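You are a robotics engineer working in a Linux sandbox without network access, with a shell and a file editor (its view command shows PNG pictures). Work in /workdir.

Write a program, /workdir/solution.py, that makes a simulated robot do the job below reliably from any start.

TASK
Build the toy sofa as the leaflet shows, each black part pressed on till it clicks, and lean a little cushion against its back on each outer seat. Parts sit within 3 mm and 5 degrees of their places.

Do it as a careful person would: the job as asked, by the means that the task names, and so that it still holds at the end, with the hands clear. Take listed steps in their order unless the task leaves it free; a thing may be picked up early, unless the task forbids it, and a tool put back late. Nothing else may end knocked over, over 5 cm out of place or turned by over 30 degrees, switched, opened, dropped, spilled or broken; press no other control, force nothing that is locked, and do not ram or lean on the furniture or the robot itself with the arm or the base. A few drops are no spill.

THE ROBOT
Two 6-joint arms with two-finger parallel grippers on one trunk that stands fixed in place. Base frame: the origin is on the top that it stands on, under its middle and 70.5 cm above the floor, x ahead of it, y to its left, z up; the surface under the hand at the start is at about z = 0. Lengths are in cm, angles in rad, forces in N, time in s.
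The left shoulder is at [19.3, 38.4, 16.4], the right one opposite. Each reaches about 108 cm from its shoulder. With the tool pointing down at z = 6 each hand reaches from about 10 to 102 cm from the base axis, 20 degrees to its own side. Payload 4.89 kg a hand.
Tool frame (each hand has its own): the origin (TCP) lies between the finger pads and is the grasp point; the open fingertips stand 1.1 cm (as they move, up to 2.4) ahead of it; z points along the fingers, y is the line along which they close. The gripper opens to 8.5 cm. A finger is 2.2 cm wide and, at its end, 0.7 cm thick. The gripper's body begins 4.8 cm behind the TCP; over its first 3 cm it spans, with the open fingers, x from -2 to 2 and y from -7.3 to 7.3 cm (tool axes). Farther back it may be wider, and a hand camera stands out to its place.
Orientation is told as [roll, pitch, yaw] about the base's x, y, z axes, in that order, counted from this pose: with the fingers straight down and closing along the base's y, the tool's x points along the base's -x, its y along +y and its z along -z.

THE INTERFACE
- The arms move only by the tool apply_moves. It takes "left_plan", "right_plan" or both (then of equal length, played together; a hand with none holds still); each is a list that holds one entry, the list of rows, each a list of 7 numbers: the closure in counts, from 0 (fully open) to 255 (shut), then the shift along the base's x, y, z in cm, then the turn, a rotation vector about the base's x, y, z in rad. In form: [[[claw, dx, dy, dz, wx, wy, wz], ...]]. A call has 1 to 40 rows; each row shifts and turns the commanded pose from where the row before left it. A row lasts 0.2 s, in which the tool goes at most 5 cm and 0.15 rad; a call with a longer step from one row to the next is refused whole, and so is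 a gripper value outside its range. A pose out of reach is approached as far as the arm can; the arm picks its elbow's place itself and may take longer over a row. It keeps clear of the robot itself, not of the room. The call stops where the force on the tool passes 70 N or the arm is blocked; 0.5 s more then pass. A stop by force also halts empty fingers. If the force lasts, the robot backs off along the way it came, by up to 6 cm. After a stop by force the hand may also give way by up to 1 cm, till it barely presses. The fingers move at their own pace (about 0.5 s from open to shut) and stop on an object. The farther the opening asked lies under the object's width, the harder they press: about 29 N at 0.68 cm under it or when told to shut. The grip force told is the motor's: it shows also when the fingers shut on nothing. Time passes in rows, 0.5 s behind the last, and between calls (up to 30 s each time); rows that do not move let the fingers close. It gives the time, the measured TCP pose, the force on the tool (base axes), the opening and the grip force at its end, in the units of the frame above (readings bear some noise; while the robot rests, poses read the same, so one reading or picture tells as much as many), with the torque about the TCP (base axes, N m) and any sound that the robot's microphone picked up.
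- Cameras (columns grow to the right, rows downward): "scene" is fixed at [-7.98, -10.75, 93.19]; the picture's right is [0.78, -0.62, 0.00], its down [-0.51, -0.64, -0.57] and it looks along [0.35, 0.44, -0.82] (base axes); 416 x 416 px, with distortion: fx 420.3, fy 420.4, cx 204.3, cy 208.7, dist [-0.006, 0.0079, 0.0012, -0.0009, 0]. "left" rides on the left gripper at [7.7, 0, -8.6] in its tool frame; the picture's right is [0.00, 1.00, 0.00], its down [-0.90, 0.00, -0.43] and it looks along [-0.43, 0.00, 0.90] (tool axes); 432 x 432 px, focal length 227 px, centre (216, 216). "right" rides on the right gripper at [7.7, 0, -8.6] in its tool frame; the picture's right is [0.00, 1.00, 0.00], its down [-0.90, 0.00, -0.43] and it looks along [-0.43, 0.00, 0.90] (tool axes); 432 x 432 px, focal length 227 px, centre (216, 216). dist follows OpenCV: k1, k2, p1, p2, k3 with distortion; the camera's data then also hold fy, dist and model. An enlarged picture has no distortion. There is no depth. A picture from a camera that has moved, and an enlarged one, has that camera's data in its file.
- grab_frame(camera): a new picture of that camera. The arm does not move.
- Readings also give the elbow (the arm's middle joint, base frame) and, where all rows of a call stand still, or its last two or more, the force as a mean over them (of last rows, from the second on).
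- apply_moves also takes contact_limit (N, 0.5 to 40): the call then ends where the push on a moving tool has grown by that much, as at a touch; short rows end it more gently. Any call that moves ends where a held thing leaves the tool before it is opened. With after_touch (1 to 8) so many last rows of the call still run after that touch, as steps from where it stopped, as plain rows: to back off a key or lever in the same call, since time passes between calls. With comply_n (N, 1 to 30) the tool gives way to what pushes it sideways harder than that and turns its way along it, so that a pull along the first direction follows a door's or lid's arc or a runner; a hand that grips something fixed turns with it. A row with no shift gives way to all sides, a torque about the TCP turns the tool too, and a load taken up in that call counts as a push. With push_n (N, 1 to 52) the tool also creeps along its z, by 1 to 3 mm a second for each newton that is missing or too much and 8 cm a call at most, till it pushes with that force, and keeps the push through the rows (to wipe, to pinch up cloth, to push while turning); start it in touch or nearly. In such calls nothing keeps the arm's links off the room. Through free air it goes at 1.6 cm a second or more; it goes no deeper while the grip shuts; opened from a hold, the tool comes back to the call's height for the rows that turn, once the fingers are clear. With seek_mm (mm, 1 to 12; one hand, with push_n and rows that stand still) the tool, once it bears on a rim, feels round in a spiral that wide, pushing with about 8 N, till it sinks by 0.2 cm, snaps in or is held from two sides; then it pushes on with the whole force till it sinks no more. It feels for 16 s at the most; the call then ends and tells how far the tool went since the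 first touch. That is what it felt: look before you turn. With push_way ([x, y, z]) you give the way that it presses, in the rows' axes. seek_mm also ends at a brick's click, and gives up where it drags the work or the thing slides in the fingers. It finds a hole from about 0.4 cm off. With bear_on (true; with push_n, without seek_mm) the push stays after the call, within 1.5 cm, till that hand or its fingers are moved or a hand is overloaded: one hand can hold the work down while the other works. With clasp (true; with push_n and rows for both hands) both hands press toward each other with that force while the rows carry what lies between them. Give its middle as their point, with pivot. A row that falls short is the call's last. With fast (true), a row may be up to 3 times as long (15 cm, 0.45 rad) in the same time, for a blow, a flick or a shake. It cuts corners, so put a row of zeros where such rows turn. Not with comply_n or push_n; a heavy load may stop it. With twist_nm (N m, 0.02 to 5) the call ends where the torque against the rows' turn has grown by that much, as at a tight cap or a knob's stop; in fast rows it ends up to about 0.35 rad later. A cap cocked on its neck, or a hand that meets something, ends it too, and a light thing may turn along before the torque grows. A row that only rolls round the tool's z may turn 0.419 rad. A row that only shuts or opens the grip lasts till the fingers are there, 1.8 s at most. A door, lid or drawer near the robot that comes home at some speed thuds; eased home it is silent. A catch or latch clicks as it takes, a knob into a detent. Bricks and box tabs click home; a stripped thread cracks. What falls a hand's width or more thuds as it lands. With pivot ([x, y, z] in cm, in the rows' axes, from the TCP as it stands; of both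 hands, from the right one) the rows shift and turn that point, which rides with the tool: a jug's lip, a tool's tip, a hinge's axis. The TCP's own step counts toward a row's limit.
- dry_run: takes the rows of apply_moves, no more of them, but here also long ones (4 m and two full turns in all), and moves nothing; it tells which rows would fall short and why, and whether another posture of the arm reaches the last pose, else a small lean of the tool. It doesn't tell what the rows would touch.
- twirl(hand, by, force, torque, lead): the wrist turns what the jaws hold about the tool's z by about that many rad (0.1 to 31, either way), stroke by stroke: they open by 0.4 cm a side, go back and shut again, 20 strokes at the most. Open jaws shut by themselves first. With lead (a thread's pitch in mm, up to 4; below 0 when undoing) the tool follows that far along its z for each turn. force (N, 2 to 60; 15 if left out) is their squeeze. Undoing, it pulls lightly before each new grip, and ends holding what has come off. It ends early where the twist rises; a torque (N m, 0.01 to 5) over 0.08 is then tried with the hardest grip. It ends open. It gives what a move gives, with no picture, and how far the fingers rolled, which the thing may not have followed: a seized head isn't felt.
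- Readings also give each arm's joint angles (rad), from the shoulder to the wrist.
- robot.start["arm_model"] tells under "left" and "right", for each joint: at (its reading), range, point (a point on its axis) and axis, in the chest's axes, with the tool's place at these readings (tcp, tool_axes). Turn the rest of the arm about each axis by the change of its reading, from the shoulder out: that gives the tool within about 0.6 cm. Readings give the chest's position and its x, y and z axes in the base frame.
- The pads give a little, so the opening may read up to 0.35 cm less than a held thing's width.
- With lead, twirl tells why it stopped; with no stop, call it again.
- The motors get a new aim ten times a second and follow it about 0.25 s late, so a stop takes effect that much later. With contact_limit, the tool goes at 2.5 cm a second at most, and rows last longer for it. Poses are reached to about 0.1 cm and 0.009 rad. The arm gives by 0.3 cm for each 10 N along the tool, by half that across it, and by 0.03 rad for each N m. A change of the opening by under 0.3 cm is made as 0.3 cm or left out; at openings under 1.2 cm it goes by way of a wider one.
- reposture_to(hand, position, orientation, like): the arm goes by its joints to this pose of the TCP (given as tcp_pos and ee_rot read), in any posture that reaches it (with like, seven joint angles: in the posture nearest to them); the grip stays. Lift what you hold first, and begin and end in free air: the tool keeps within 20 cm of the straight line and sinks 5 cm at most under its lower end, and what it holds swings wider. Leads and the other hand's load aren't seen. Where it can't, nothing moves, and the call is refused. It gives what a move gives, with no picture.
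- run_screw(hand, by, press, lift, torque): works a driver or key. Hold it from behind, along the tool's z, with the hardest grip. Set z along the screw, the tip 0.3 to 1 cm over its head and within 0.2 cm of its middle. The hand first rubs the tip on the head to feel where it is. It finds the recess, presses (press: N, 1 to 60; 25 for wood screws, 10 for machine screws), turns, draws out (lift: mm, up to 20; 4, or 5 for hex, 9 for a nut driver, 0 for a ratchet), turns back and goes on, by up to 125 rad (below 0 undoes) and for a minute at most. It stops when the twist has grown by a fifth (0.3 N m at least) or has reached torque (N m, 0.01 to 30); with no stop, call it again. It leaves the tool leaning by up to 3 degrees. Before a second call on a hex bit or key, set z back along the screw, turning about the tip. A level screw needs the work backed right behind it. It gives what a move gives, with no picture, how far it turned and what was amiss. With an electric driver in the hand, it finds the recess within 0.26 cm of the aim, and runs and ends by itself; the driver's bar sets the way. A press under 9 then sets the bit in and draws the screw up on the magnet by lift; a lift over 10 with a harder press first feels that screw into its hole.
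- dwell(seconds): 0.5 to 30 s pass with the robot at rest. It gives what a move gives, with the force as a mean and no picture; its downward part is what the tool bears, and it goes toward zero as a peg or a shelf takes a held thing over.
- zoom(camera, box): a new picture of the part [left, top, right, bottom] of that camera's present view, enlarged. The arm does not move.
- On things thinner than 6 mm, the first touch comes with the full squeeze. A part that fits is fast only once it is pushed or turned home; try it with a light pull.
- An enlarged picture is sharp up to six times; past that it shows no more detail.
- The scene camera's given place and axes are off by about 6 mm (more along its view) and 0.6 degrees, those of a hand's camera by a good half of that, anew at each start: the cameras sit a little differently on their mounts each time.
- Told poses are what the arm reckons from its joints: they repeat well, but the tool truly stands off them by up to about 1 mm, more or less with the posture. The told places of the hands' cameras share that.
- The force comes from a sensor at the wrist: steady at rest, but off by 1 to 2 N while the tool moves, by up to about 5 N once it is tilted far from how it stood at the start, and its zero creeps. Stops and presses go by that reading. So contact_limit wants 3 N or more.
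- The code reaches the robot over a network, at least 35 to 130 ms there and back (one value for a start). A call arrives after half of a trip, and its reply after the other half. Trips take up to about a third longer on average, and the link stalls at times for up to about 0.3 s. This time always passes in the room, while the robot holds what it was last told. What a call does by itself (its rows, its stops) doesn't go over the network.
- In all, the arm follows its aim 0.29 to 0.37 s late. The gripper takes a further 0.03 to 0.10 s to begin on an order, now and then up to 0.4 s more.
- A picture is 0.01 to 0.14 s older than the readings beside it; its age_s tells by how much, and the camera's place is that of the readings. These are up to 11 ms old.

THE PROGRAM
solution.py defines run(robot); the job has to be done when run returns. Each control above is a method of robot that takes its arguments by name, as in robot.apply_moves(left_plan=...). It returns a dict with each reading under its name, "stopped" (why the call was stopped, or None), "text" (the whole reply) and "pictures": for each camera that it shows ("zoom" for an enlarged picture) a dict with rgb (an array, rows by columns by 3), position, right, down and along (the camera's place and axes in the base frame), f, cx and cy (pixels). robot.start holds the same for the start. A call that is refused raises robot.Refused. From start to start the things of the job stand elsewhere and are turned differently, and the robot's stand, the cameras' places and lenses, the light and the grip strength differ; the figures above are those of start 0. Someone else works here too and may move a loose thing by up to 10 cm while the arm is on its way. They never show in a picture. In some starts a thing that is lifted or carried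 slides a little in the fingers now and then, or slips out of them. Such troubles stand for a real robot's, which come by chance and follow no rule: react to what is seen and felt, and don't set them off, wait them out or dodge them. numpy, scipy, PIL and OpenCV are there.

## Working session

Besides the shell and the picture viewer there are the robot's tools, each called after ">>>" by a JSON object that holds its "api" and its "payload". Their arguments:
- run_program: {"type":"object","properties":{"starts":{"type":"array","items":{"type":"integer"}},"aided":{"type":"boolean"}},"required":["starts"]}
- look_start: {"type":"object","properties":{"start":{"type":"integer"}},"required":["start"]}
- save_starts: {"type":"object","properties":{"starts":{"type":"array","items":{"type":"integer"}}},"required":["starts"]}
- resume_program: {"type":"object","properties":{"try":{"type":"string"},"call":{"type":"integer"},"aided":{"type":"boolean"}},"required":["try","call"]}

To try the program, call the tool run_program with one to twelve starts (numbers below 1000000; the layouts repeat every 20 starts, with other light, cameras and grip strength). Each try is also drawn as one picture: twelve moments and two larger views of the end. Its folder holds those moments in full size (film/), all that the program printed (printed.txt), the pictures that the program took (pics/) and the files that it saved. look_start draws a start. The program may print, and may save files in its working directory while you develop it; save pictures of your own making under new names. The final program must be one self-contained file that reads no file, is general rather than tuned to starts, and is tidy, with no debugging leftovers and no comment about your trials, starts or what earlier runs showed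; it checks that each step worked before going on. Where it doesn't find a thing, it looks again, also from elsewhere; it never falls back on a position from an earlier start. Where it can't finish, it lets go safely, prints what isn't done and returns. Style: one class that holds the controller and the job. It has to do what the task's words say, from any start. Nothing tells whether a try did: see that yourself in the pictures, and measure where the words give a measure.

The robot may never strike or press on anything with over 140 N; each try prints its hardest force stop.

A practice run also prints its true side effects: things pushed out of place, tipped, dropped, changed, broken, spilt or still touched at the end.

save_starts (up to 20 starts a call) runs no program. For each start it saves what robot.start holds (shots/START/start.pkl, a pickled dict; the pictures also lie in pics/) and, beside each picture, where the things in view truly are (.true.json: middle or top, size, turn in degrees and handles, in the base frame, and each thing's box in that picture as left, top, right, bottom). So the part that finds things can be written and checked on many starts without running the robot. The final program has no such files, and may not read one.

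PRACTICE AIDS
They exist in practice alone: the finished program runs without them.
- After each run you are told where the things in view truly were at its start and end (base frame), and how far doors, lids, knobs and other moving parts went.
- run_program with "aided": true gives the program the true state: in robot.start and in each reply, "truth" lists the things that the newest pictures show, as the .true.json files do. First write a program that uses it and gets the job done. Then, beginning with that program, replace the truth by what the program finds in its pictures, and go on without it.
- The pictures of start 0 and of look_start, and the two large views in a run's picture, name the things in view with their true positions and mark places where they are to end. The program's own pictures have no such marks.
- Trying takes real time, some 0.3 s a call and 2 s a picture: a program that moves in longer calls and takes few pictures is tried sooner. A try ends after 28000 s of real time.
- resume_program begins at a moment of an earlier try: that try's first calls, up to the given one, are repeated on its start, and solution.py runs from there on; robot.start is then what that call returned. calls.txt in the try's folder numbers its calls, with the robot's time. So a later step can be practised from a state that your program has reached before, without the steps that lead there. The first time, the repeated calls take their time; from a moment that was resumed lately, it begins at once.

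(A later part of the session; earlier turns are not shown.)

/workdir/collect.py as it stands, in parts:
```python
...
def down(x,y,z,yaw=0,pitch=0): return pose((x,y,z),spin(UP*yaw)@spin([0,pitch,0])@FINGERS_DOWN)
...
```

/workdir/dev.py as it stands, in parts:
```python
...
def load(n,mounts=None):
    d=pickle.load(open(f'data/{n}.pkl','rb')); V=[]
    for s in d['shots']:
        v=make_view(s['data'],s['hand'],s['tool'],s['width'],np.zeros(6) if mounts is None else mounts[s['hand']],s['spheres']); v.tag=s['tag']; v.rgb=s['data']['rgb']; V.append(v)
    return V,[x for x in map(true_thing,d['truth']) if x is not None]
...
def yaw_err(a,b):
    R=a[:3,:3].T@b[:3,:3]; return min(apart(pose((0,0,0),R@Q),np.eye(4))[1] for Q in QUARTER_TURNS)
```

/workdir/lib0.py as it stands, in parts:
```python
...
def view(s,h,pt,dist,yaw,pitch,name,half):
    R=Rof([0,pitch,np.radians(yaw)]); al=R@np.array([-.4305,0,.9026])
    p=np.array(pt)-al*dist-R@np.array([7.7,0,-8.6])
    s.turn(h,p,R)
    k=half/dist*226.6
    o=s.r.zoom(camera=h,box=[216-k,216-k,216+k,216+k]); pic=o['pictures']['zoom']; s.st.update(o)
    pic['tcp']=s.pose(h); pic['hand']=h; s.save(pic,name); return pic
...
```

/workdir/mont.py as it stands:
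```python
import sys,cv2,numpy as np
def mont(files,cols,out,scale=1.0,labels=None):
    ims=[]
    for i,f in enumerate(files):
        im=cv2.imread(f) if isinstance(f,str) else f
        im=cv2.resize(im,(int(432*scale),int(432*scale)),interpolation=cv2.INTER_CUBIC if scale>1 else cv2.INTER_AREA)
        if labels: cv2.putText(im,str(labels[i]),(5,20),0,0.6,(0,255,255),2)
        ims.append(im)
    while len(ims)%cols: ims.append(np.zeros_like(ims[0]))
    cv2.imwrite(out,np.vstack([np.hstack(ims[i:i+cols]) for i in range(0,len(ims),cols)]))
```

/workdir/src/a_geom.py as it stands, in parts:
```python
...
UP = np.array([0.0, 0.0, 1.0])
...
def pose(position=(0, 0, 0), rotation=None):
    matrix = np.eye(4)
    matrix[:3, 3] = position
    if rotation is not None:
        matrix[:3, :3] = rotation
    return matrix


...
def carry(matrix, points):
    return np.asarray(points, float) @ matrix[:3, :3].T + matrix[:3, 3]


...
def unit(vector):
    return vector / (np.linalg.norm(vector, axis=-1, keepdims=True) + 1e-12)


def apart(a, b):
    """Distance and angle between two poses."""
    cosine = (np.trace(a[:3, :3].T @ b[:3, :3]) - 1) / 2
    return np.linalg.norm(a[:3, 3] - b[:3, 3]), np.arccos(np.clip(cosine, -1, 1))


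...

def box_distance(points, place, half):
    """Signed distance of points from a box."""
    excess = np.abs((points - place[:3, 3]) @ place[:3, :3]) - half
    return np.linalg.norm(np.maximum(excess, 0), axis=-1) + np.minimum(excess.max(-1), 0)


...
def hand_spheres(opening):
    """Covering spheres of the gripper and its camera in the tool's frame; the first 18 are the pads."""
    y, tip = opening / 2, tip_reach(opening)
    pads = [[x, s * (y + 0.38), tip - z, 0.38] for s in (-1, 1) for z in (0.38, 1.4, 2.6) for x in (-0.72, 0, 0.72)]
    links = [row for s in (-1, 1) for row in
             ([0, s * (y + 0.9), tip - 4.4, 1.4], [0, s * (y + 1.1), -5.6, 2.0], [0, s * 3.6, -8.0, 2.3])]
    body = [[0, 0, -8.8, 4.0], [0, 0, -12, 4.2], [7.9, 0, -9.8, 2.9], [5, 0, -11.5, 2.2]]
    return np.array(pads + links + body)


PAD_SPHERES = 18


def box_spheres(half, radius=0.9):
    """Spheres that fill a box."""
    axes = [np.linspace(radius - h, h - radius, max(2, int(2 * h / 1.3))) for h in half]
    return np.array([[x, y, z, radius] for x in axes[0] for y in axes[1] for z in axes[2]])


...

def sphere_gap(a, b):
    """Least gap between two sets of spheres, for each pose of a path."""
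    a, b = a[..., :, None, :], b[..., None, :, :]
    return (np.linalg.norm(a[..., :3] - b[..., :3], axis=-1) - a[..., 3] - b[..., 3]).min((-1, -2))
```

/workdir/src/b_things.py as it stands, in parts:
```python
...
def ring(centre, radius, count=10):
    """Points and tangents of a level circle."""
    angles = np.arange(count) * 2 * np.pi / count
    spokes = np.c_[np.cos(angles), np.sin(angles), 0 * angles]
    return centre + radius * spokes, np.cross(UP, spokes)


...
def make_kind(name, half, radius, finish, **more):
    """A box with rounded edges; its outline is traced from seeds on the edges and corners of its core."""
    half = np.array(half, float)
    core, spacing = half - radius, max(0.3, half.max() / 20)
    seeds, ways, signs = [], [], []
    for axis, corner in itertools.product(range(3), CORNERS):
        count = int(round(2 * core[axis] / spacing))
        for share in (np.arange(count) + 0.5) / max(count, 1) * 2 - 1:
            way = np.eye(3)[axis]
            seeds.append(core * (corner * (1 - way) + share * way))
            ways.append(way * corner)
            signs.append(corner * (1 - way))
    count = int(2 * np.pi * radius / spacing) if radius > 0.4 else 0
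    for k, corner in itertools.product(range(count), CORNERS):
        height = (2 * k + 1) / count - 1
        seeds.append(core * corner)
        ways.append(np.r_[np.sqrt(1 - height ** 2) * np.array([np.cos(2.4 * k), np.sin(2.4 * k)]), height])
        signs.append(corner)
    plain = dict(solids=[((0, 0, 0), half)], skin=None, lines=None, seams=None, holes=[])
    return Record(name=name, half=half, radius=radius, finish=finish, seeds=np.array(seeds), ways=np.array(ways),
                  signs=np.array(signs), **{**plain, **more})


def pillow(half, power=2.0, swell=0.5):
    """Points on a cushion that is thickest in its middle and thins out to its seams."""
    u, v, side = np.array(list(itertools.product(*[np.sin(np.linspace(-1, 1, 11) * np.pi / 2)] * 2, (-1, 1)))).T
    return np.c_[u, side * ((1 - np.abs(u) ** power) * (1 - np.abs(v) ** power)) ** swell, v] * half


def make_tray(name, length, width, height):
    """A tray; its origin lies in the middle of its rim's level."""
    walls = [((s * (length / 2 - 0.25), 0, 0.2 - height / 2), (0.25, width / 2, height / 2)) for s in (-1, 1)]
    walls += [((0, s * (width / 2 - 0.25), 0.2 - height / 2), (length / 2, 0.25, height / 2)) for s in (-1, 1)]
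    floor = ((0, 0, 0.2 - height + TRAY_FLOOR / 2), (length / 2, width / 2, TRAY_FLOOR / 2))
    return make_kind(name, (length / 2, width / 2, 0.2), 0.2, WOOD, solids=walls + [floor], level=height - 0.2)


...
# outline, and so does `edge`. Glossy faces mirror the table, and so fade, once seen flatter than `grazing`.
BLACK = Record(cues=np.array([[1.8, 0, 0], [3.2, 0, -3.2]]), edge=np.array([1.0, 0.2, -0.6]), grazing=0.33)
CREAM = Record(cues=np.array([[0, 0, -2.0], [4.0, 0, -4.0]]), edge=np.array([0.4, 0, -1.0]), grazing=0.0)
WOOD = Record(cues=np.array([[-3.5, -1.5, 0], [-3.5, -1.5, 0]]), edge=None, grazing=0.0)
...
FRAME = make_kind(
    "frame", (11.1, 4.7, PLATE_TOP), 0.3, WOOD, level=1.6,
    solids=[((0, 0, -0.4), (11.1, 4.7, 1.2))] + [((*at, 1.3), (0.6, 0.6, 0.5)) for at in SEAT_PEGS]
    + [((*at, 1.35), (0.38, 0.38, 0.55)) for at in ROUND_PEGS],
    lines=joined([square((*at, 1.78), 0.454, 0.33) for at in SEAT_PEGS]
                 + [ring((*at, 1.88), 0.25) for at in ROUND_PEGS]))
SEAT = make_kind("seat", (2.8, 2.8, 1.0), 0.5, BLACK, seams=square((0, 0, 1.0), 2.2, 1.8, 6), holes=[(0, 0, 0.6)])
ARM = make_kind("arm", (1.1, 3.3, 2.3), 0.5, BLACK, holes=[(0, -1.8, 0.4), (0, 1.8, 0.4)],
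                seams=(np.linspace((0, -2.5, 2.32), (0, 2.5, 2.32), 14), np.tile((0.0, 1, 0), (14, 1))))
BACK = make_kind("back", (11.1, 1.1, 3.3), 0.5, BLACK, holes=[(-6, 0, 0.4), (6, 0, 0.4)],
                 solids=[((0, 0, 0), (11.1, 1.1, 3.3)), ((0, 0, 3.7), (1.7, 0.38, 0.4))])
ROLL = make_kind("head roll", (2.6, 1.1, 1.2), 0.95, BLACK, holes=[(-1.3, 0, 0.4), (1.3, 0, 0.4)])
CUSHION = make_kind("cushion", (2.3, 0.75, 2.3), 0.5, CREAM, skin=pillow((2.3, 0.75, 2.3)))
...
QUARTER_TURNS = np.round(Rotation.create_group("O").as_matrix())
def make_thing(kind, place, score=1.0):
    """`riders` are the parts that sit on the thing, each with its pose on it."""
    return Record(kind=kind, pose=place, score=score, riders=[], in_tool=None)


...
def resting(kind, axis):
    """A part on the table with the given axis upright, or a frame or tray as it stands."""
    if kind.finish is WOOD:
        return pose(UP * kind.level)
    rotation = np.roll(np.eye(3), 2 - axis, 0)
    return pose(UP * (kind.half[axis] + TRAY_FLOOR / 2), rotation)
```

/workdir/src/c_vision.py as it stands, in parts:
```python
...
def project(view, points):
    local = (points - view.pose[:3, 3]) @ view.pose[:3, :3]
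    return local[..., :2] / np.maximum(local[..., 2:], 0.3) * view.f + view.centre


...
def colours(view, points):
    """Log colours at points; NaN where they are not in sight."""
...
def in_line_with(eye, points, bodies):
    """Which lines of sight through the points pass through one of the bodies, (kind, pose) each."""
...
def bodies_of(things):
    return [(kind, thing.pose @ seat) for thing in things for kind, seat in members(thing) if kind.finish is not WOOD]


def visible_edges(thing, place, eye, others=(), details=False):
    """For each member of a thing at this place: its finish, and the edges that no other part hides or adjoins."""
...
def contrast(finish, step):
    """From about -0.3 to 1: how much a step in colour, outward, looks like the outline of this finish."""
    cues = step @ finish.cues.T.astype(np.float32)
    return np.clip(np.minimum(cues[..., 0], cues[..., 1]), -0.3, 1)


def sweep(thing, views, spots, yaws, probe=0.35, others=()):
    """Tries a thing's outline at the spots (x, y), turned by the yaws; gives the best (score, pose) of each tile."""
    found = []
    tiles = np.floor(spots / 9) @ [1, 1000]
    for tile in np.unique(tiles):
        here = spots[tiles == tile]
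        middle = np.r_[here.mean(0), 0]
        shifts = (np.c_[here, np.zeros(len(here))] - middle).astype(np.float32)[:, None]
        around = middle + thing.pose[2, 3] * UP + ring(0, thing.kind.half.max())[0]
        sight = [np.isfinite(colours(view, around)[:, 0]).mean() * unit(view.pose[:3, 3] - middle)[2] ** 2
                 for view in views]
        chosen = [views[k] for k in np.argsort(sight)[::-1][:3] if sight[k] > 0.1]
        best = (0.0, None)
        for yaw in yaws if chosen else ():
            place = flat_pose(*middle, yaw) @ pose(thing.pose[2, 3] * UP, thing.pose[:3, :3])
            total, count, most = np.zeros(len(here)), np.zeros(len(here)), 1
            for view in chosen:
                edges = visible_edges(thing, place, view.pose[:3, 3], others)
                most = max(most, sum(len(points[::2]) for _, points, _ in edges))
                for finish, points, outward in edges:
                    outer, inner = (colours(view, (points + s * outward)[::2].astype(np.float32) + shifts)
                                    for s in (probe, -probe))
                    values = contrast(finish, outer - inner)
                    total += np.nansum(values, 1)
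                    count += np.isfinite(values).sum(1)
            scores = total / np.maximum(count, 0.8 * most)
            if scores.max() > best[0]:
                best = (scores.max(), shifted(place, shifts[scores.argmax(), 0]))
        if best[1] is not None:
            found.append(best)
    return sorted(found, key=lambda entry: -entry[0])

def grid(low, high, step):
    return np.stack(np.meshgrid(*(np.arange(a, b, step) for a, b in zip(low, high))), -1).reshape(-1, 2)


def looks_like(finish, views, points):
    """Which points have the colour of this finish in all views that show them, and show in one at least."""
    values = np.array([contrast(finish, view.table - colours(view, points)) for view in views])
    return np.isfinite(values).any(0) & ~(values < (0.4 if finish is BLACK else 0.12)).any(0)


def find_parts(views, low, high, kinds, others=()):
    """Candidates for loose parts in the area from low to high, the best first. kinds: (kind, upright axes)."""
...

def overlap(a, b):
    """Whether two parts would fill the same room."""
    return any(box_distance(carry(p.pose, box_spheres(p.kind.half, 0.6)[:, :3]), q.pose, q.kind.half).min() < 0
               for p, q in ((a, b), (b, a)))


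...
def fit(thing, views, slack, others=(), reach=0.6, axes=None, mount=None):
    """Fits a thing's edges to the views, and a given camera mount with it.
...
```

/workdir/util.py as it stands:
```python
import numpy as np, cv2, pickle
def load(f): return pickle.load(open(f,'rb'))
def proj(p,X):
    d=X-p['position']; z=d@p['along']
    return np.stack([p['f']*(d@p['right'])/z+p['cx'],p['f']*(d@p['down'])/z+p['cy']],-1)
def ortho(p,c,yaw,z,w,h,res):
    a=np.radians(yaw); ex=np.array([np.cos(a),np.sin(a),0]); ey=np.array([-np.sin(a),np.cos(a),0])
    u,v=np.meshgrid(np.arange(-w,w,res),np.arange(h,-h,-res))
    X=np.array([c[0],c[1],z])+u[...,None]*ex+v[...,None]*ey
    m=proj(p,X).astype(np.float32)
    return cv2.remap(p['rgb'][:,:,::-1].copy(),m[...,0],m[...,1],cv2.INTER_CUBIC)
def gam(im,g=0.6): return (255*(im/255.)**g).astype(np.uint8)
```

View /workdir/v/a.png

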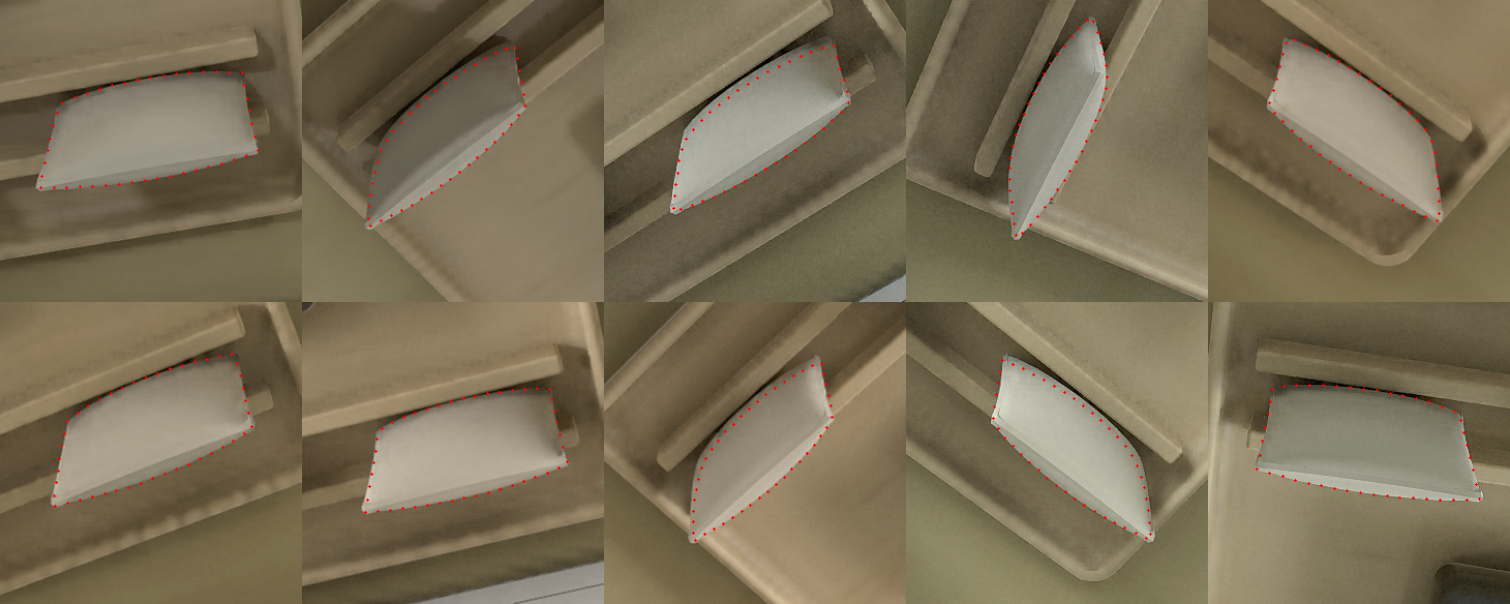

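```bash
cd /workdir && python3 - <<'E'
s=open('src/b_things.py').read()
s=s.replace('def pillow(half, power=2.0, swell=0.5):','def pillow(half):').replace('side * ((1 - np.abs(u) ** power) * (1 - np.abs(v) ** power)) ** swell','side * ((1 - np.abs(u) ** 3) * (1 - np.abs(v) ** 3)) ** 0.68')
open('src/b_things.py','w').write(s)
s=open('src/c_vision.py').read()
s=s.replace("def sweep(thing, views, spots, yaws, probe=0.35, others=()):","def sweep(thing, views, spots, yaws, others=(), probe=None):")
s=s.replace('''                edges = visible_edges(thing, place, view.pose[:3, 3], others)
''','''                edges = visible_edges(thing, place, view.pose[:3, 3], others)
                wide = probe or max(0.3, 2.6 * np.linalg.norm(view.pose[:3, 3] - middle) / view.f)
''').replace("for s in (probe, -probe))","for s in (wide, -wide))")
s=s.replace('''    return np.clip(np.minimum(cues[..., 0], cues[..., 1]), -0.3, 1)''','''    gaudy = np.abs(step[..., 0] - step[..., 2]) + 2 * np.abs(step[..., 1] - 0.65 * step[..., 0] - 0.35 * step[..., 2])
    return np.clip(np.minimum(np.minimum(cues[..., 0], cues[..., 1]), 4.6 - 4 * gaudy), -0.3, 1)''')
open('src/c_vision.py','w').write(s)
E
cat > t1.py <<'E'
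exec(open('dev.py').read())
M=pickle.load(open('data/mounts.pkl','rb'))
for n in map(int,sys.argv[1:]):
    V,T=load(n,M[n]); S=[v for v in V if v.tag=='survey']; t0=time.time()
    F=find_parts(S,(-8,-38),(54,92),[(SEAT,[2]),(ARM,[0,2]),(BACK,[2]),(ROLL,[2]),(CUSHION,[2])]); keep=[]
    for f in F:
        if f.score>.3 and not any(overlap(f,k) for k in keep): keep.append(f)
    out=[];miss=[]
    for t in T:
        if t.kind.finish is WOOD: continue
        m=[k for k in keep if k.kind is t.kind and apart(k.pose,t.pose)[0]<1.5]
        if m: out.append('%s%.0f'%(t.kind.name[:2],m[0].score*100)); setattr(m[0],'ok',1)
        else: miss.append((t.kind.name,t.pose[:2,3].tolist()))
    print(n,'%.0fs'%(time.time()-t0),*sorted(out),'MISS' if miss else '',miss or '','FP',*['%s(%.0f,%.0f)%.0f'%(k.kind.name[:2],*k.pose[:2,3],k.score*100) for k in keep if not hasattr(k,'ok')][:4])
E
(python3 t1.py 0 1 2 3 4 5 6 7 8 9 > v/o1.txt &  python3 t1.py 10 11 12 13 14 15 16 17 18 19 > v/o2.txt; wait); cat v/o1.txt v/o2.txt
```

```text
0 8s ar70 ar80 cu86 cu88 he92 se66 se79 se93 MISS [('back', [33.0, 62.5])] FP cu(2,27)54 cu(-7,83)49 ar(34,71)48 cu(54,32)45
1 9s ar57 ar87 ba76 cu63 cu87 he75 se60 MISS [('seat', [27.1, -20.8]), ('seat', [35.8, -23.6])] FP he(36,-22)63 he(27,-19)60 cu(50,-28)49 cu(5,26)49
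2 12s ar77 ar91 ba90 cu68 cu84 he92 se67 se81 MISS [('seat', [35.8, -23.6])] FP he(36,-22)61 cu(50,-2)48 cu(34,-15)46 cu(51,-25)45
3 13s ar84 ba84 cu87 he82 MISS [('cushion', [43.3, -25.4]), ('seat', [20.6, -24.9]), ('seat', [27.9, -20.1]), ('seat', [37.3, -24.9]), ('arm', [4.7, 12.5])] FP ar(5,13)65 cu(44,-28)60 he(28,-19)59 he(37,-24)59
4 11s ar68 ar74 ba79 cu84 cu87 he88 se70 se74 MISS [('seat', [23.1, -22.8])] FP cu(6,27)53 he(23,-21)50 cu(23,81)43 cu(38,-14)39
5 14s ar86 ar88 cu89 cu92 he95 se84 se89 MISS [('seat', [23.4, -18.6]), ('back', [34.7, 34.5])] FP ar(35,29)80 ar(35,43)73 ar(23,-19)62 cu(6,26)50
6 11s ar72 ar86 cu68 cu85 he93 se61 se62 MISS [('seat', [23.8, -24.6]), ('back', [34.5, 29.3])] FP ar(35,24)78 ar(34,37)68 he(24,-23)54 cu(39,-15)47
7 11s ar40 ar88 cu90 cu96 he88 se70 se85 se88 MISS [('back', [28.6, 72.6])] FP ar(30,68)53 cu(51,34)51 cu(51,51)47 cu(54,10)46
8 11s ar79 ba82 cu65 cu84 he84 se65 se74 MISS [('seat', [18.4, -23.6]), ('arm', [-1.8, 12.4])] FP ar(18,-23)64 cu(5,27)55 se(-2,12)50 cu(53,-27)50
9 16s ar87 ar92 ba81 cu86 cu91 he89 se82 se83 MISS [('seat', [23.6, -20.6])] FP he(25,-21)52 cu(6,27)51 cu(9,53)49 cu(38,-9)49
10 11s ar83 ba88 cu87 cu90 he79 se62 se67 se68 MISS [('arm', [12.5, 25.8])] FP he(12,26)55 cu(49,-27)52 cu(4,26)51 cu(49,-4)47
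11 13s ar90 ar91 ba83 cu89 cu92 he97 se66 se77 se91   FP cu(9,53)48 cu(5,27)46 cu(34,86)43 cu(54,83)36
12 11s ar68 ar93 cu87 cu89 he88 se81 se91 se94 MISS [('back', [33.0, 51.9])] FP ar(34,45)81 ar(33,59)55 cu(4,26)51 cu(-8,79)46
13 16s ar75 ar93 cu90 cu92 he87 se68 se78 se87 MISS [('back', [34.8, 32.6])] FP ar(34,25)80 ar(36,41)73 cu(8,53)49 cu(6,26)48
14 11s ar96 cu90 cu93 he87 se68 se88 se89 MISS [('arm', [16.4, 78.5]), ('back', [33.4, 74.5])] FP he(16,80)63 ar(34,68)51 cu(50,-36)43 ar(33,84)31
15 10s ar72 ar96 cu84 he72 MISS [('cushion', [41.5, -25.4]), ('seat', [26.0, -20.6]), ('seat', [35.0, -25.0]), ('back', [28.6, 25.8]), ('seat', [17.4, -23.5])] FP ar(30,33)78 cu(41,-27)63 ar(17,-23)61 he(26,-19)60
16 13s ar74 ar87 ba80 cu88 cu89 he91 se81 se82 MISS [('seat', [24.2, -21.3])] FP ar(24,-21)63 cu(5,26)52 cu(7,53)42 cu(31,81)41
17 13s ar62 ar87 cu89 cu92 he92 se73 se86 se87 MISS [('back', [28.3, 70.7])] FP ar(29,66)55 cu(53,38)52 cu(5,27)52 cu(53,54)50
18 12s ar90 ar92 cu84 cu85 he91 se69 se85 MISS [('seat', [23.5, -16.2]), ('back', [34.8, 30.7])] FP ar(35,39)69 ar(35,25)64 he(23,-15)58 cu(9,53)54
19 10s ar88 ar95 ba84 cu69 cu82 he85 se71 se76 se80   FP cu(5,27)51 cu(54,-28)50 cu(52,-4)49 cu(33,-15)42
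```

```bash
cd /workdir && cat > t5.py <<'E'
exec(open('dev.py').read())
M=pickle.load(open('data/mounts.pkl','rb')); rows=[]
for n,c in ((1,(30,-22)),(3,(30,-22)),(5,(30,34))):
    V,T=load(n,M[n]); S=[v for v in V if v.tag=='survey']; r=[];r2=[]
    g=grid((c[0]-16,c[1]-13),(c[0]+16,c[1]+13),.15); P=np.c_[g,np.full(len(g),1.7)]; sh=(len(np.unique(g[:,1])),-1)
    for v in S:
        C=colours(v,P)
        if np.isfinite(C[:,0]).mean()<.3: im=np.zeros((len(g),3)); b=im
        else:
            im=np.nan_to_num(np.exp(C)-6)[:,::-1]; im=255*(im.clip(0)/255)**.6; b=np.nan_to_num(contrast(BLACK,v.table-C),nan=.5).clip(0,1)[:,None]*[255,255,255]
        r.append(im.reshape(*sh,3)); r2.append(b.reshape(*sh,3))
    rows+=[np.hstack(r[:7]),np.hstack(r2[:7])]
cv2.imwrite('v/a.png',np.vstack(rows).astype(np.uint8))
E
python3 t5.py
```

```text
(no output)
```

View /workdir/v/a.png

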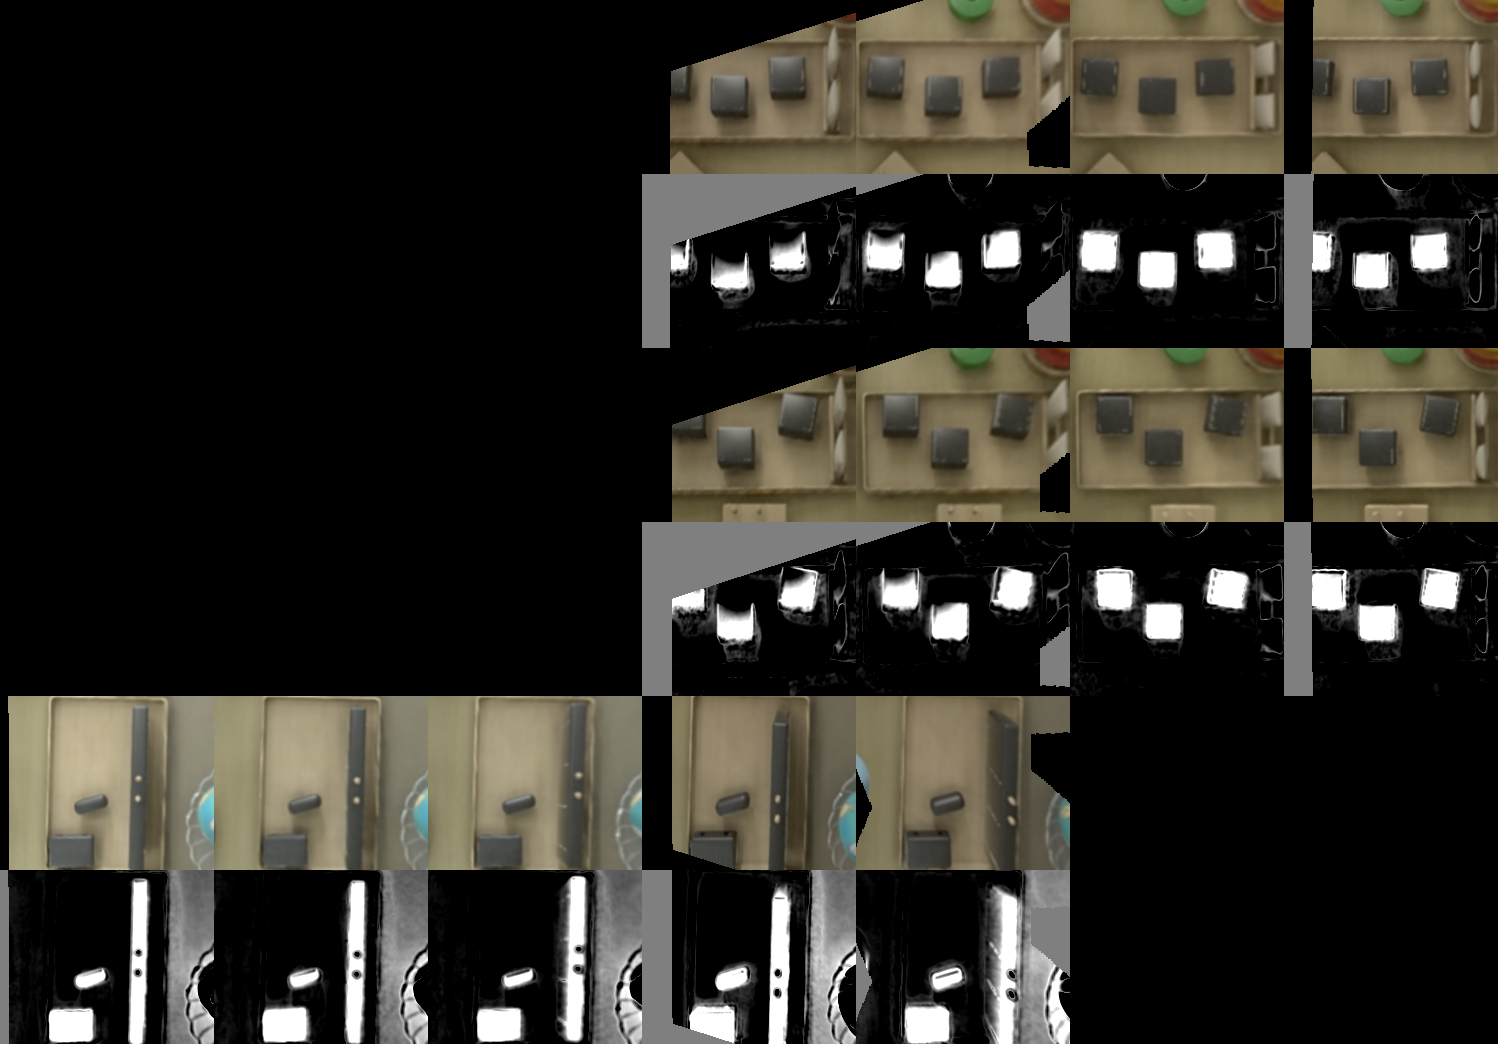

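```bash
cd /workdir && python3 - <<'E'
s=open('src/b_things.py').read()
s=s.replace("BLACK = Record(cues=np.array([[1.8, 0, 0], [3.2, 0, -3.2]])","BLACK = Record(cues=np.array([[2.3, 0, -1.4], [3.0, 0, -3.0]])")
open('src/b_things.py','w').write(s)
s=open('src/c_vision.py').read()
a=s.index('def looks_like'); b=s.index('def overlap')
s=s[:a]+'''def likeness(finish, views, points):
    """How much the points have the colour of this finish, as a mean over the views that show them."""
    values = np.array([contrast(finish, view.table - colours(view, points)) for view in views])
    return np.nansum(values, 0) / np.maximum(np.isfinite(values).sum(0), 1)


def find_parts(views, spots, kinds, others=()):
    """Candidates for loose parts at the spots, the best first. kinds: (kind, its axes that may be upright)."""
    found = []
    for kind, axes in kinds:
        for axis in axes:
            thing = make_thing(kind, resting(kind, axis))
            length, width = sorted(np.delete(kind.half, axis))[::-1]
            level = thing.pose[2, 3] + (kind.half[axis] - 0.3) * (kind.finish is BLACK)
            points = np.c_[spots, np.full(len(spots), level)]
            for offsets in (np.zeros((1, 3)), ring(0, max(width - 0.7, 0.1), 6)[0]):
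                if len(points):
                    points = points[likeness(kind.finish, views, points[:, None] + offsets).mean(1) > kind.finish.least]
            yaws = np.arange(0, np.pi / 2 if length == width else np.pi, min(0.5 / length, 0.2))
            found += [make_thing(kind, place, score) for score, place in sweep(thing, views, points[:, :2], yaws, others)]
    return sorted(found, key=lambda thing: -thing.score)


'''+s[b:]
open('src/c_vision.py','w').write(s)
s=open('src/b_things.py').read()
s=s.replace("grazing=0.33)","grazing=0.33,\n               least=0.65)").replace("edge=np.array([0.4, 0, -1.0]), grazing=0.0)","edge=np.array([0.4, 0, -1.0]), grazing=0.0,\n               least=0.3)")
open('src/b_things.py','w').write(s)
s=open('t1.py').read().replace("(-8,-38),(54,92)","grid((-8,-38),(54,92),.3)")
open('t1.py','w').write(s)
E
(python3 t1.py 0 1 2 3 4 5 6 7 8 9 > v/o1.txt &  python3 t1.py 10 11 12 13 14 15 16 17 18 19 > v/o2.txt; wait); cat v/o1.txt v/o2.txt
```

```text
0 9s ar81 ar96 ba76 cu86 cu88 he91 se78 se78 se93   FP he(2,28)66 cu(-7,83)48 cu(54,32)45 cu(54,47)40
1 12s ar73 ar91 ba85 cu63 cu87 he76 se72 se74 se86   FP cu(4,26)53 cu(50,-28)49 cu(23,-15)48 cu(50,-3)48
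2 13s ar90 ar97 ba94 cu68 cu84 he95 se80 se87 se92   FP cu(50,-2)48 cu(34,-15)46 cu(50,-25)45 cu(26,82)45
3 14s ar86 ar91 ba87 cu87 he87 se75 se81 se88 MISS [('cushion', [43.3, -25.4])] FP cu(44,-27)60 cu(34,-15)53 cu(6,27)50 cu(52,-3)50
4 12s ar84 ar90 ba92 cu84 cu87 he94 se76 se83 se88   FP cu(5,27)52 cu(23,81)43 cu(1,27)41 he(3,5)41
5 9s ar92 ar96 ba88 cu89 cu92 he95 se88 se89 se91   FP cu(6,26)50 cu(8,53)50 cu(29,80)44 cu(54,-37)41
6 10s ar89 ar90 ba86 cu68 cu85 he95 se69 se73 se75   FP cu(6,26)53 cu(39,-15)48 cu(53,-5)46 cu(28,-15)45
7 10s ar94 ba56 cu90 cu96 he85 se84 se89 se90 MISS [('arm', [19.6, 80.6])] FP cu(51,34)51 cu(5,27)49 cu(51,51)47 he(19,81)47
8 14s ar60 ar84 ba86 cu65 cu84 he83 se70 se82 se88   FP cu(5,27)55 cu(53,-27)50 cu(51,-2)48 cu(50,25)43
9 15s ar97 ar99 ba92 cu86 cu91 he96 se81 se86 se87   FP cu(6,27)51 cu(9,53)49 cu(37,-9)49 cu(28,-10)49
10 12s ar95 ba94 cu87 cu89 he83 se75 se81 se87 MISS [('arm', [12.5, 25.8])] FP he(12,26)72 cu(49,-27)52 cu(4,26)51 cu(9,27)48
11 13s ar93 ar96 ba91 cu88 cu92 he97 se88 se89 se94   FP cu(7,27)51 cu(6,53)47 cu(34,86)43 cu(54,18)42
12 9s ar83 ar97 ba88 cu87 cu89 he86 se92 se93 se96   FP cu(6,27)51 cu(-8,79)46 cu(3,78)43 cu(0,28)40
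13 14s ar94 ar95 ba86 cu90 cu92 he93 se81 se83 se90   FP cu(6,27)50 cu(8,53)49 cu(30,82)45 cu(54,30)38
14 8s ar69 ar98 cu90 cu93 he86 se87 se88 se94 MISS [('back', [33.4, 74.5])] FP he(2,27)59 ar(34,68)54 cu(51,-36)46 cu(29,31)42
15 12s ar84 ar95 ba84 cu84 he87 se79 se86 se88 MISS [('cushion', [41.5, -25.4])] FP cu(41,-27)63 cu(7,27)50 cu(32,-15)49 cu(50,-5)48
16 12s ar92 ar97 ba86 cu88 cu89 he89 se86 se88 se89   FP cu(5,27)52 cu(7,53)42 cu(53,29)42 cu(31,81)41
17 10s ar67 ar86 ba57 cu89 cu92 he93 se86 se91 se92   FP cu(4,27)56 cu(53,38)52 cu(54,54)50 cu(-8,88)48
18 10s ar89 ar98 ba83 cu84 cu85 he89 se72 se82 se89   FP cu(9,53)54 cu(31,84)46 cu(38,-9)44 cu(52,30)44
19 12s ar92 ar95 ba92 cu69 cu82 he86 se86 se87 MISS [('seat', [26.4, -18.8])] FP ar(26,-18)64 cu(5,27)51 cu(54,-28)50 cu(52,-4)49
```

```bash
cd /workdir && cat > t6.py <<'E'
exec(open('dev.py').read())
M=pickle.load(open('data/mounts.pkl','rb'))
for n in map(int,sys.argv[1:]):
    V,T=load(n); S=[v for v in V if v.tag=='survey'][:7]; t0=time.time()
    fr=[t for t in T if t.kind is FRAME][0]
    f=sweep(make_thing(FRAME,resting(FRAME,2)),S,grid((12,-25),(50,60),.6),np.arange(0,np.pi,np.pi/44),probe=.55)
    far=[x for x in f if apart(x[1],fr.pose)[0]>2]
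    s='%d fr %.0fs %.2f e%.1f/%.1f next %.2f %s'%(n,time.time()-t0,f[0][0],apart(f[0][1],fr.pose)[0],np.degrees(yaw_err(f[0][1],fr.pose)),far[0][0],far[0][1][:2,3].round())
    V,T=load(n,M[n]); S=[v for v in V if v.tag=='survey']
    for k in (LONG_TRAY,WIDE_TRAY):
        t=[t for t in T if t.kind is k][0]; t0=time.time(); c=t.pose[:2,3]+[2.1,-1.3]
        f=sweep(make_thing(k,resting(k,2)),S,grid(c-7,c+7,.3),np.arange(0,np.pi,np.pi/120),probe=.3)
        s+=' | %.0fs %.2f e%.1f/%.1f next %.2f'%(time.time()-t0,f[0][0],apart(f[0][1],t.pose)[0],np.degrees(yaw_err(f[0][1],t.pose)),max([x[0] for x in f if apart(x[1],t.pose)[0]>1.5]+[0]))
    print(s)
E
(python3 t6.py 0 1 2 3 4 5 6 7 8 9 > v/o1.txt &  python3 t6.py 10 11 12 13 14 15 16 17 18 19 > v/o2.txt; wait); cat v/o1.txt v/o2.txt
```

```text
0 fr 7s 0.79 e0.6/0.5 next 0.53 [24. 28.] | 4s 0.58 e0.2/0.0 next 0.33 | 4s 0.52 e4.6/1.5 next 0.52
1 fr 7s 1.00 e0.4/0.0 next 0.62 [16. 43.] | 4s 0.73 e0.1/0.0 next 0.69 | 4s 0.61 e6.3/0.5 next 0.61
2 fr 6s 0.99 e0.8/0.3 next 0.59 [17. 34.] | 4s 0.70 e0.2/0.0 next 0.58 | 4s 0.65 e0.2/0.5 next 0.45
3 fr 6s 1.00 e0.4/0.0 next 0.63 [22. 31.] | 4s 0.65 e0.3/0.5 next 0.48 | 4s 0.65 e0.2/0.0 next 0.48
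4 fr 7s 0.97 e1.0/0.4 next 0.61 [40.  0.] | 4s 0.58 e0.2/1.0 next 0.56 | 5s 0.48 e4.7/0.5 next 0.48
5 fr 7s 1.00 e0.1/0.3 next 0.61 [32.  9.] | 4s 0.67 e0.2/0.0 next 0.30 | 5s 0.61 e0.2/0.5 next 0.50
6 fr 7s 0.93 e0.4/1.8 next 0.68 [41. -0.] | 4s 0.70 e0.2/0.0 next 0.57 | 5s 0.55 e0.2/0.5 next 0.53
7 fr 7s 0.97 e0.3/2.0 next 0.71 [39. 43.] | 4s 0.55 e2.3/1.0 next 0.55 | 4s 0.43 e5.2/0.0 next 0.43
8 fr 7s 0.98 e0.4/1.6 next 0.64 [16. 37.] | 4s 0.66 e0.1/0.0 next 0.58 | 4s 0.51 e4.4/0.0 next 0.51
9 fr 7s 0.98 e0.2/2.0 next 0.64 [32. -0.] | 4s 0.61 e0.2/1.0 next 0.53 | 5s 0.49 e5.0/1.0 next 0.49
10 fr 6s 0.94 e0.4/1.3 next 0.76 [16. 36.] | 4s 0.69 e0.3/0.5 next 0.58 | 4s 0.69 e6.3/0.0 next 0.69
11 fr 6s 0.98 e0.6/2.4 next 0.66 [38.  3.] | 4s 0.56 e0.2/1.0 next 0.30 | 4s 0.51 e5.4/0.0 next 0.51
12 fr 6s 0.93 e0.4/0.8 next 0.61 [30. 27.] | 4s 0.72 e0.2/0.0 next 0.61 | 5s 0.75 e0.3/0.0 next 0.69
13 fr 6s 0.88 e0.5/0.2 next 0.67 [25. 48.] | 4s 0.44 e0.2/0.5 next 0.30 | 5s 0.51 e6.3/0.5 next 0.51
14 fr 7s 0.96 e0.2/0.0 next 0.60 [37. 43.] | 4s 0.58 e1.1/0.5 next 0.53 | 5s 0.38 e3.1/4.0 next 0.38
15 fr 7s 0.89 e0.2/0.3 next 0.59 [19. 27.] | 4s 0.69 e0.2/0.5 next 0.61 | 4s 0.46 e0.2/0.5 next 0.45
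16 fr 7s 0.99 e0.6/0.7 next 0.61 [35. -1.] | 4s 0.76 e0.2/0.0 next 0.42 | 5s 0.49 e5.8/1.5 next 0.49
17 fr 7s 0.99 e0.5/0.6 next 0.59 [26. 36.] | 4s 0.68 e0.2/0.0 next 0.56 | 5s 0.49 e0.2/0.0 next 0.43
18 fr 7s 0.97 e0.2/0.9 next 0.61 [30. 31.] | 4s 0.70 e0.2/0.0 next 0.34 | 5s 0.63 e3.4/0.0 next 0.63
19 fr 7s 0.99 e0.3/0.5 next 0.63 [39.  1.] | 5s 0.64 e0.1/0.0 next 0.50 | 5s 0.59 e0.3/0.5 next 0.50
```

```bash
cd /workdir && python3 - <<'E'
s=open('src/c_vision.py').read()
old=s[s.index("                    outer, inner = (colours"):s.index("                    total += np.nansum")]
new='''                    steps = (-0.22, 0.35, -0.8) if thing.kind.rim else (-wide, wide)
                    inner, *outer = (colours(view, (points + step * outward)[::2].astype(np.float32) + shifts)
                                     for step in steps)
                    values = np.min([contrast(finish, colour - inner) for colour in outer], 0)
'''
s=s.replace(old,new)
open('src/c_vision.py','w').write(s)
s=open('src/b_things.py').read()
s=s.replace("skin=None, lines=None","rim=False, skin=None, lines=None").replace("solids=walls + [floor], level=height - 0.2)","solids=walls + [floor], level=height - 0.2,\n                     rim=True)")
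open('src/b_things.py','w').write(s)
s=open('t6.py').read()
s=s.replace("    f=sweep(make_thing(FRAME","    s=str(n)\n    if 0: f=sweep(make_thing(FRAME").replace("    far=[","    if 0: far=[").replace("    s='%d fr","    if 0: s='%d fr").replace("np.pi/120),probe=.3)","np.pi/120),bodies_of(T))")
open('t6.py','w').write(s)
E
(python3 t6.py 0 1 2 3 4 5 6 7 8 9 > v/o1.txt &  python3 t6.py 10 11 12 13 14 15 16 17 18 19 > v/o2.txt; wait); cat v/o1.txt v/o2.txt
```

```text
0 | 7s 0.27 e0.1/0.0 next 0.11 | 7s 0.26 e0.1/0.0 next 0.15
1 | 8s 0.54 e0.1/0.0 next 0.38 | 7s 0.45 e0.4/0.5 next 0.26
2 | 8s 0.55 e0.2/0.0 next 0.36 | 6s 0.53 e0.2/0.5 next 0.28
3 | 7s 0.46 e0.2/0.5 next 0.31 | 8s 0.43 e0.2/0.0 next 0.33
4 | 7s 0.43 e0.2/1.0 next 0.34 | 8s 0.45 e0.3/1.0 next 0.31
5 | 6s 0.62 e0.2/0.0 next 0.33 | 8s 0.68 e0.2/0.5 next 0.38
6 | 7s 0.43 e0.2/0.0 next 0.27 | 7s 0.62 e0.2/0.5 next 0.35
7 | 7s 0.30 e0.2/1.0 next 0.17 | 7s 0.33 e0.2/0.0 next 0.12
8 | 8s 0.41 e0.1/0.0 next 0.29 | 7s 0.19 e6.5/0.0 next 0.19
9 | 6s 0.49 e0.2/1.0 next 0.26 | 8s 0.51 e0.2/0.5 next 0.32
10 | 8s 0.53 e0.3/0.5 next 0.36 | 7s 0.57 e0.2/0.0 next 0.30
11 | 6s 0.38 e0.2/1.0 next 0.11 | 8s 0.34 e6.6/0.0 next 0.34
12 | 6s 0.67 e0.2/0.0 next 0.43 | 8s 0.54 e0.3/0.0 next 0.35
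13 | 7s 0.44 e0.2/1.0 next 0.26 | 8s 0.57 e0.2/0.5 next 0.34
14 | 7s 0.45 e0.2/0.5 next 0.32 | 8s 0.13 e6.2/1.0 next 0.13
15 | 8s 0.50 e0.2/0.5 next 0.40 | 7s 0.43 e0.2/0.5 next 0.30
16 | 6s 0.54 e0.2/0.0 next 0.25 | 8s 0.31 e0.8/0.0 next 0.29
17 | 7s 0.47 e0.1/0.0 next 0.28 | 7s 0.44 e0.2/0.0 next 0.21
18 | 6s 0.56 e3.1/0.0 next 0.56 | 8s 0.45 e0.2/0.0 next 0.43
19 | 7s 0.56 e0.1/0.0 next 0.39 | 6s 0.48 e0.3/0.5 next 0.09
```

```bash
cd /workdir
python3 - <<'E'
s=open('src/a_geom.py').read()
s=s.replace('''def box_distance(points, place, half):
    """Signed distance of points from a box."""
    excess = np.abs((points - place[:3, 3]) @ place[:3, :3]) - half
    return np.linalg.norm(np.maximum(excess, 0), axis=-1) + np.minimum(excess.max(-1), 0)
''','''def box_distance(points, boxes):
    """Signed distance of points from the nearest of the boxes, (pose, half sizes) each."""
    nearest = np.full(points.shape[:-1], np.inf)
    for place, half in boxes:
        x, y, z = np.moveaxis(np.abs((points - place[:3, 3]) @ place[:3, :3]) - half, -1, 0)
        outside = np.sqrt(np.maximum(x, 0) ** 2 + np.maximum(y, 0) ** 2 + np.maximum(z, 0) ** 2)
        nearest = np.minimum(nearest, outside + np.minimum(np.maximum(np.maximum(x, y), z), 0))
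    return nearest


def tilt_of(tools):
    """The angle between the fingers and straight down."""
    return np.arccos(np.clip(-tools[..., 2, 2], -1, 1))
''')
s=s.replace('''PAD_SPHERES = 18


''','''''').replace("; the first 18 are the pads.",".")
s=s.replace('''def sphere_gap(a, b):''','''def box_gap(spheres, boxes):
    """Least gap between spheres and the table or the boxes, for each pose of a path."""
    return (np.minimum(box_distance(spheres[..., :3], boxes), spheres[..., 2]) - spheres[..., 3]).min(-1)


def sphere_gap(a, b):''')
open('src/a_geom.py','w').write(s)
s=open('src/c_vision.py').read()
s=s.replace("box_distance(carry(p.pose, box_spheres(p.kind.half, 0.6)[:, :3]), q.pose, q.kind.half).min() < 0","box_distance(carry(p.pose, box_spheres(p.kind.half, 0.6)[:, :3]), [(q.pose, q.kind.half)]).min() < 0")
s+='''

def own_turns(kind, loosely=0.0):
    """The quarter turns that leave a part's box as it is."""
    return [turn for turn in QUARTER_TURNS if np.abs(np.abs(turn) @ kind.half - kind.half).max() <= loosely]


def marks_shown(kind, place, view, others):
    """From 0 to 1: how plainly the view shows the pale seam on the part's top or the holes in its underside."""
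    eye = view.pose[:3, 3]
    facing = unit(eye - place[:3, 3]) @ place[:3, 2]
    if facing > 0.25 and kind.seams is not None:
        points, ways = kind.seams
        offsets = np.linspace(-0.45, 0.45, 19)
        across = carry(place, points[:, None] + offsets[:, None] * np.cross(ways, UP)[:, None])
        tone = colours(view, across) @ BLACK.edge
        ridge = (tone[:, 4:-4] - np.maximum(tone[:, :-8], tone[:, 8:])).max(1)
        return np.nan_to_num(np.clip((ridge - 0.08) / 0.2, 0, 1))[~in_line_with(eye, across[:, 9], others)].sum() / len(points)
    if facing < -0.25 and kind.holes:
        depths = []
        for x, y, radius in kind.holes:
            centres = np.array([x, y, -kind.half[2]]) + np.vstack([[0, 0, 0], ring(0, 0.2, 6)[0]])
            brightness = colours(view, carry(place, centres[:, None] + np.vstack([[0, 0, 0], ring(0, radius + 0.25, 8)[0]])))
            depths.append((np.sort(brightness[:, 1:, 0], 1)[:, 1] - brightness[:, 0, 0]).max())
        return np.nan_to_num(np.clip((np.array(depths) - 0.12) / 0.3, 0, 1)).mean()
    return 0.0


def right_way_up(thing, views, others):
    """The part's pose with its z toward its top, and how plainly the views show that; in doubt it is upright."""
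    choices = [thing.pose @ pose(rotation=turn) for turn in own_turns(thing.kind, 0.15)]
    proofs = [max(marks_shown(thing.kind, place, view, others) for view in views) for place in choices]
    best = np.argmax([proof + 0.2 * place[2, 2] for proof, place in zip(proofs, choices)])
    return choices[best], proofs[best]
'''
open('src/c_vision.py','w').write(s)
E
cat > t7.py <<'E'
exec(open('dev.py').read())
M=pickle.load(open('data/mounts.pkl','rb')); R={}
for n in range(20):
    V,T=load(n,M[n])
    for t in T:
        if t.kind not in (ARM,SEAT,ROLL,BACK) or not any(t.kind is k for k in (ARM,SEAT,ROLL,BACK)): continue
E
cat > t7.py <<'E'
exec(open('dev.py').read())
M=pickle.load(open('data/mounts.pkl','rb')); R={}
for n in range(20):
    V,T=load(n,M[n])
    for t in T:
        if t.kind.finish is not BLACK: continue
        vs=[v for v in V if v.tag!='survey' and np.linalg.norm(np.array(v.tag[1])[:2]-t.pose[:2,3])<.5 and abs(project(v,t.pose[:3,3])-216).max()<120]
        oth=bodies_of([o for o in T if o is not t]); P0=t.pose
        for v in vs:
            c=P0[:2,3]; F=find_parts([v],grid(c-2,c+2,.3),[(SEAT,[2,0]),(ARM,[0,1,2]),(BACK,[2]),(ROLL,[2,0])],oth)
            key=t.kind.name+('L' if abs(P0[2,2])<.5 else '')
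            if not F or F[0].kind is not t.kind or abs(abs(F[0].pose[2,2])-abs(P0[2,2]))>.5: print(n,key,'WRONG',[(f.kind.name,round(f.score,2)) for f in F[:3]]); continue
            f=F[0]; nxt=max([g.score for g in F if g.kind is not f.kind]+[0]); r=fit(f,[v],[1,1,.3,.01,.01,.2],oth); f.pose=r.pose
            ch=[f.pose@pose(rotation=q) for q in own_turns(f.kind,.15)]; pr=np.array([marks_shown(f.kind,c,v,oth) for c in ch]); good=np.array([c[:3,2]@P0[:3,2]>.7 for c in ch])
            facing=unit(v.pose[:3,3]-P0[:3,3])@P0[:3,2]
            R.setdefault(key+('' if abs(facing)>.3 else ' unseen') + ('-' if facing<0 else ''),[]).append([f.score,nxt,r.share,pr[good].max(),pr[~good].max()])
for k in sorted(R): print(k,len(R[k]),'score,next,share,right,wrong',*np.percentile(R[k],[0,50,100],axis=0).T)
E
python3 t7.py
```

```text
1 back WRONG [('head roll', np.float64(0.83)), ('back', np.float64(0.81)), ('arm', np.float64(0.77))]
4 seat WRONG [('arm', np.float64(0.9)), ('seat', np.float64(0.89)), ('seat', np.float64(0.69))]
7 arm WRONG [('head roll', np.float64(0.68)), ('head roll', np.float64(0.67)), ('arm', np.float64(0.57))]
8 armL WRONG [('arm', np.float64(0.93)), ('arm', np.float64(0.9)), ('seat', np.float64(0.88))]
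14 arm WRONG [('head roll', np.float64(0.82)), ('arm', np.float64(0.8)), ('head roll', np.float64(0.76))]
15 arm WRONG [('head roll', np.float64(0.9)), ('arm', np.float64(0.88)), ('arm', np.float64(0.85))]
15 arm WRONG [('head roll', np.float64(0.66)), ('seat', np.float64(0.56)), ('arm', np.float64(0.49))]
16 armL WRONG [('head roll', np.float64(0.69)), ('arm', np.float64(0.63)), ('arm', np.float64(0.62))]
17 arm WRONG [('arm', np.float64(0.91)), ('seat', np.float64(0.9)), ('arm', np.float64(0.89))]
arm 11 score,next,share,right,wrong [0.64 0.81 0.96] [0.6  0.69 0.91] [0.67 0.95 1.  ] [0.95 1.   1.  ] [0. 0. 0.]
armL 13 score,next,share,right,wrong [0.7  0.93 1.  ] [0.53 0.62 0.91] [0.75 0.93 1.  ] [0.   0.02 1.  ] [0. 0. 0.]
armL unseen 17 score,next,share,right,wrong [0.73 0.94 1.  ] [0.59 0.65 0.83] [0.54 0.99 1.  ] [0.   0.   0.04] [0. 0. 0.]
armL unseen- 23 score,next,share,right,wrong [0.75 0.92 1.  ] [0.6  0.67 0.81] [0.56 1.   1.  ] [0. 0. 1.] [0. 0. 0.]
armL- 9 score,next,share,right,wrong [0.65 0.92 0.96] [0.54 0.64 0.79] [0.82 1.   1.  ] [1. 1. 1.] [0. 0. 0.]
back 39 score,next,share,right,wrong [0.82 0.91 1.  ] [0.62 0.75 0.91] [0.9  0.99 1.  ] [0. 0. 0.] [0.   0.   0.03]
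head roll 40 score,next,share,right,wrong [0.18 0.87 1.  ] [0.09 0.57 0.75] [0.52 0.93 1.  ] [0. 0. 0.] [0.   0.   0.16]
seat 119 score,next,share,right,wrong [0.7  0.88 1.  ] [0.48 0.66 0.84] [0.57 0.99 1.  ] [0.21 0.77 0.87] [0. 0. 0.]
```

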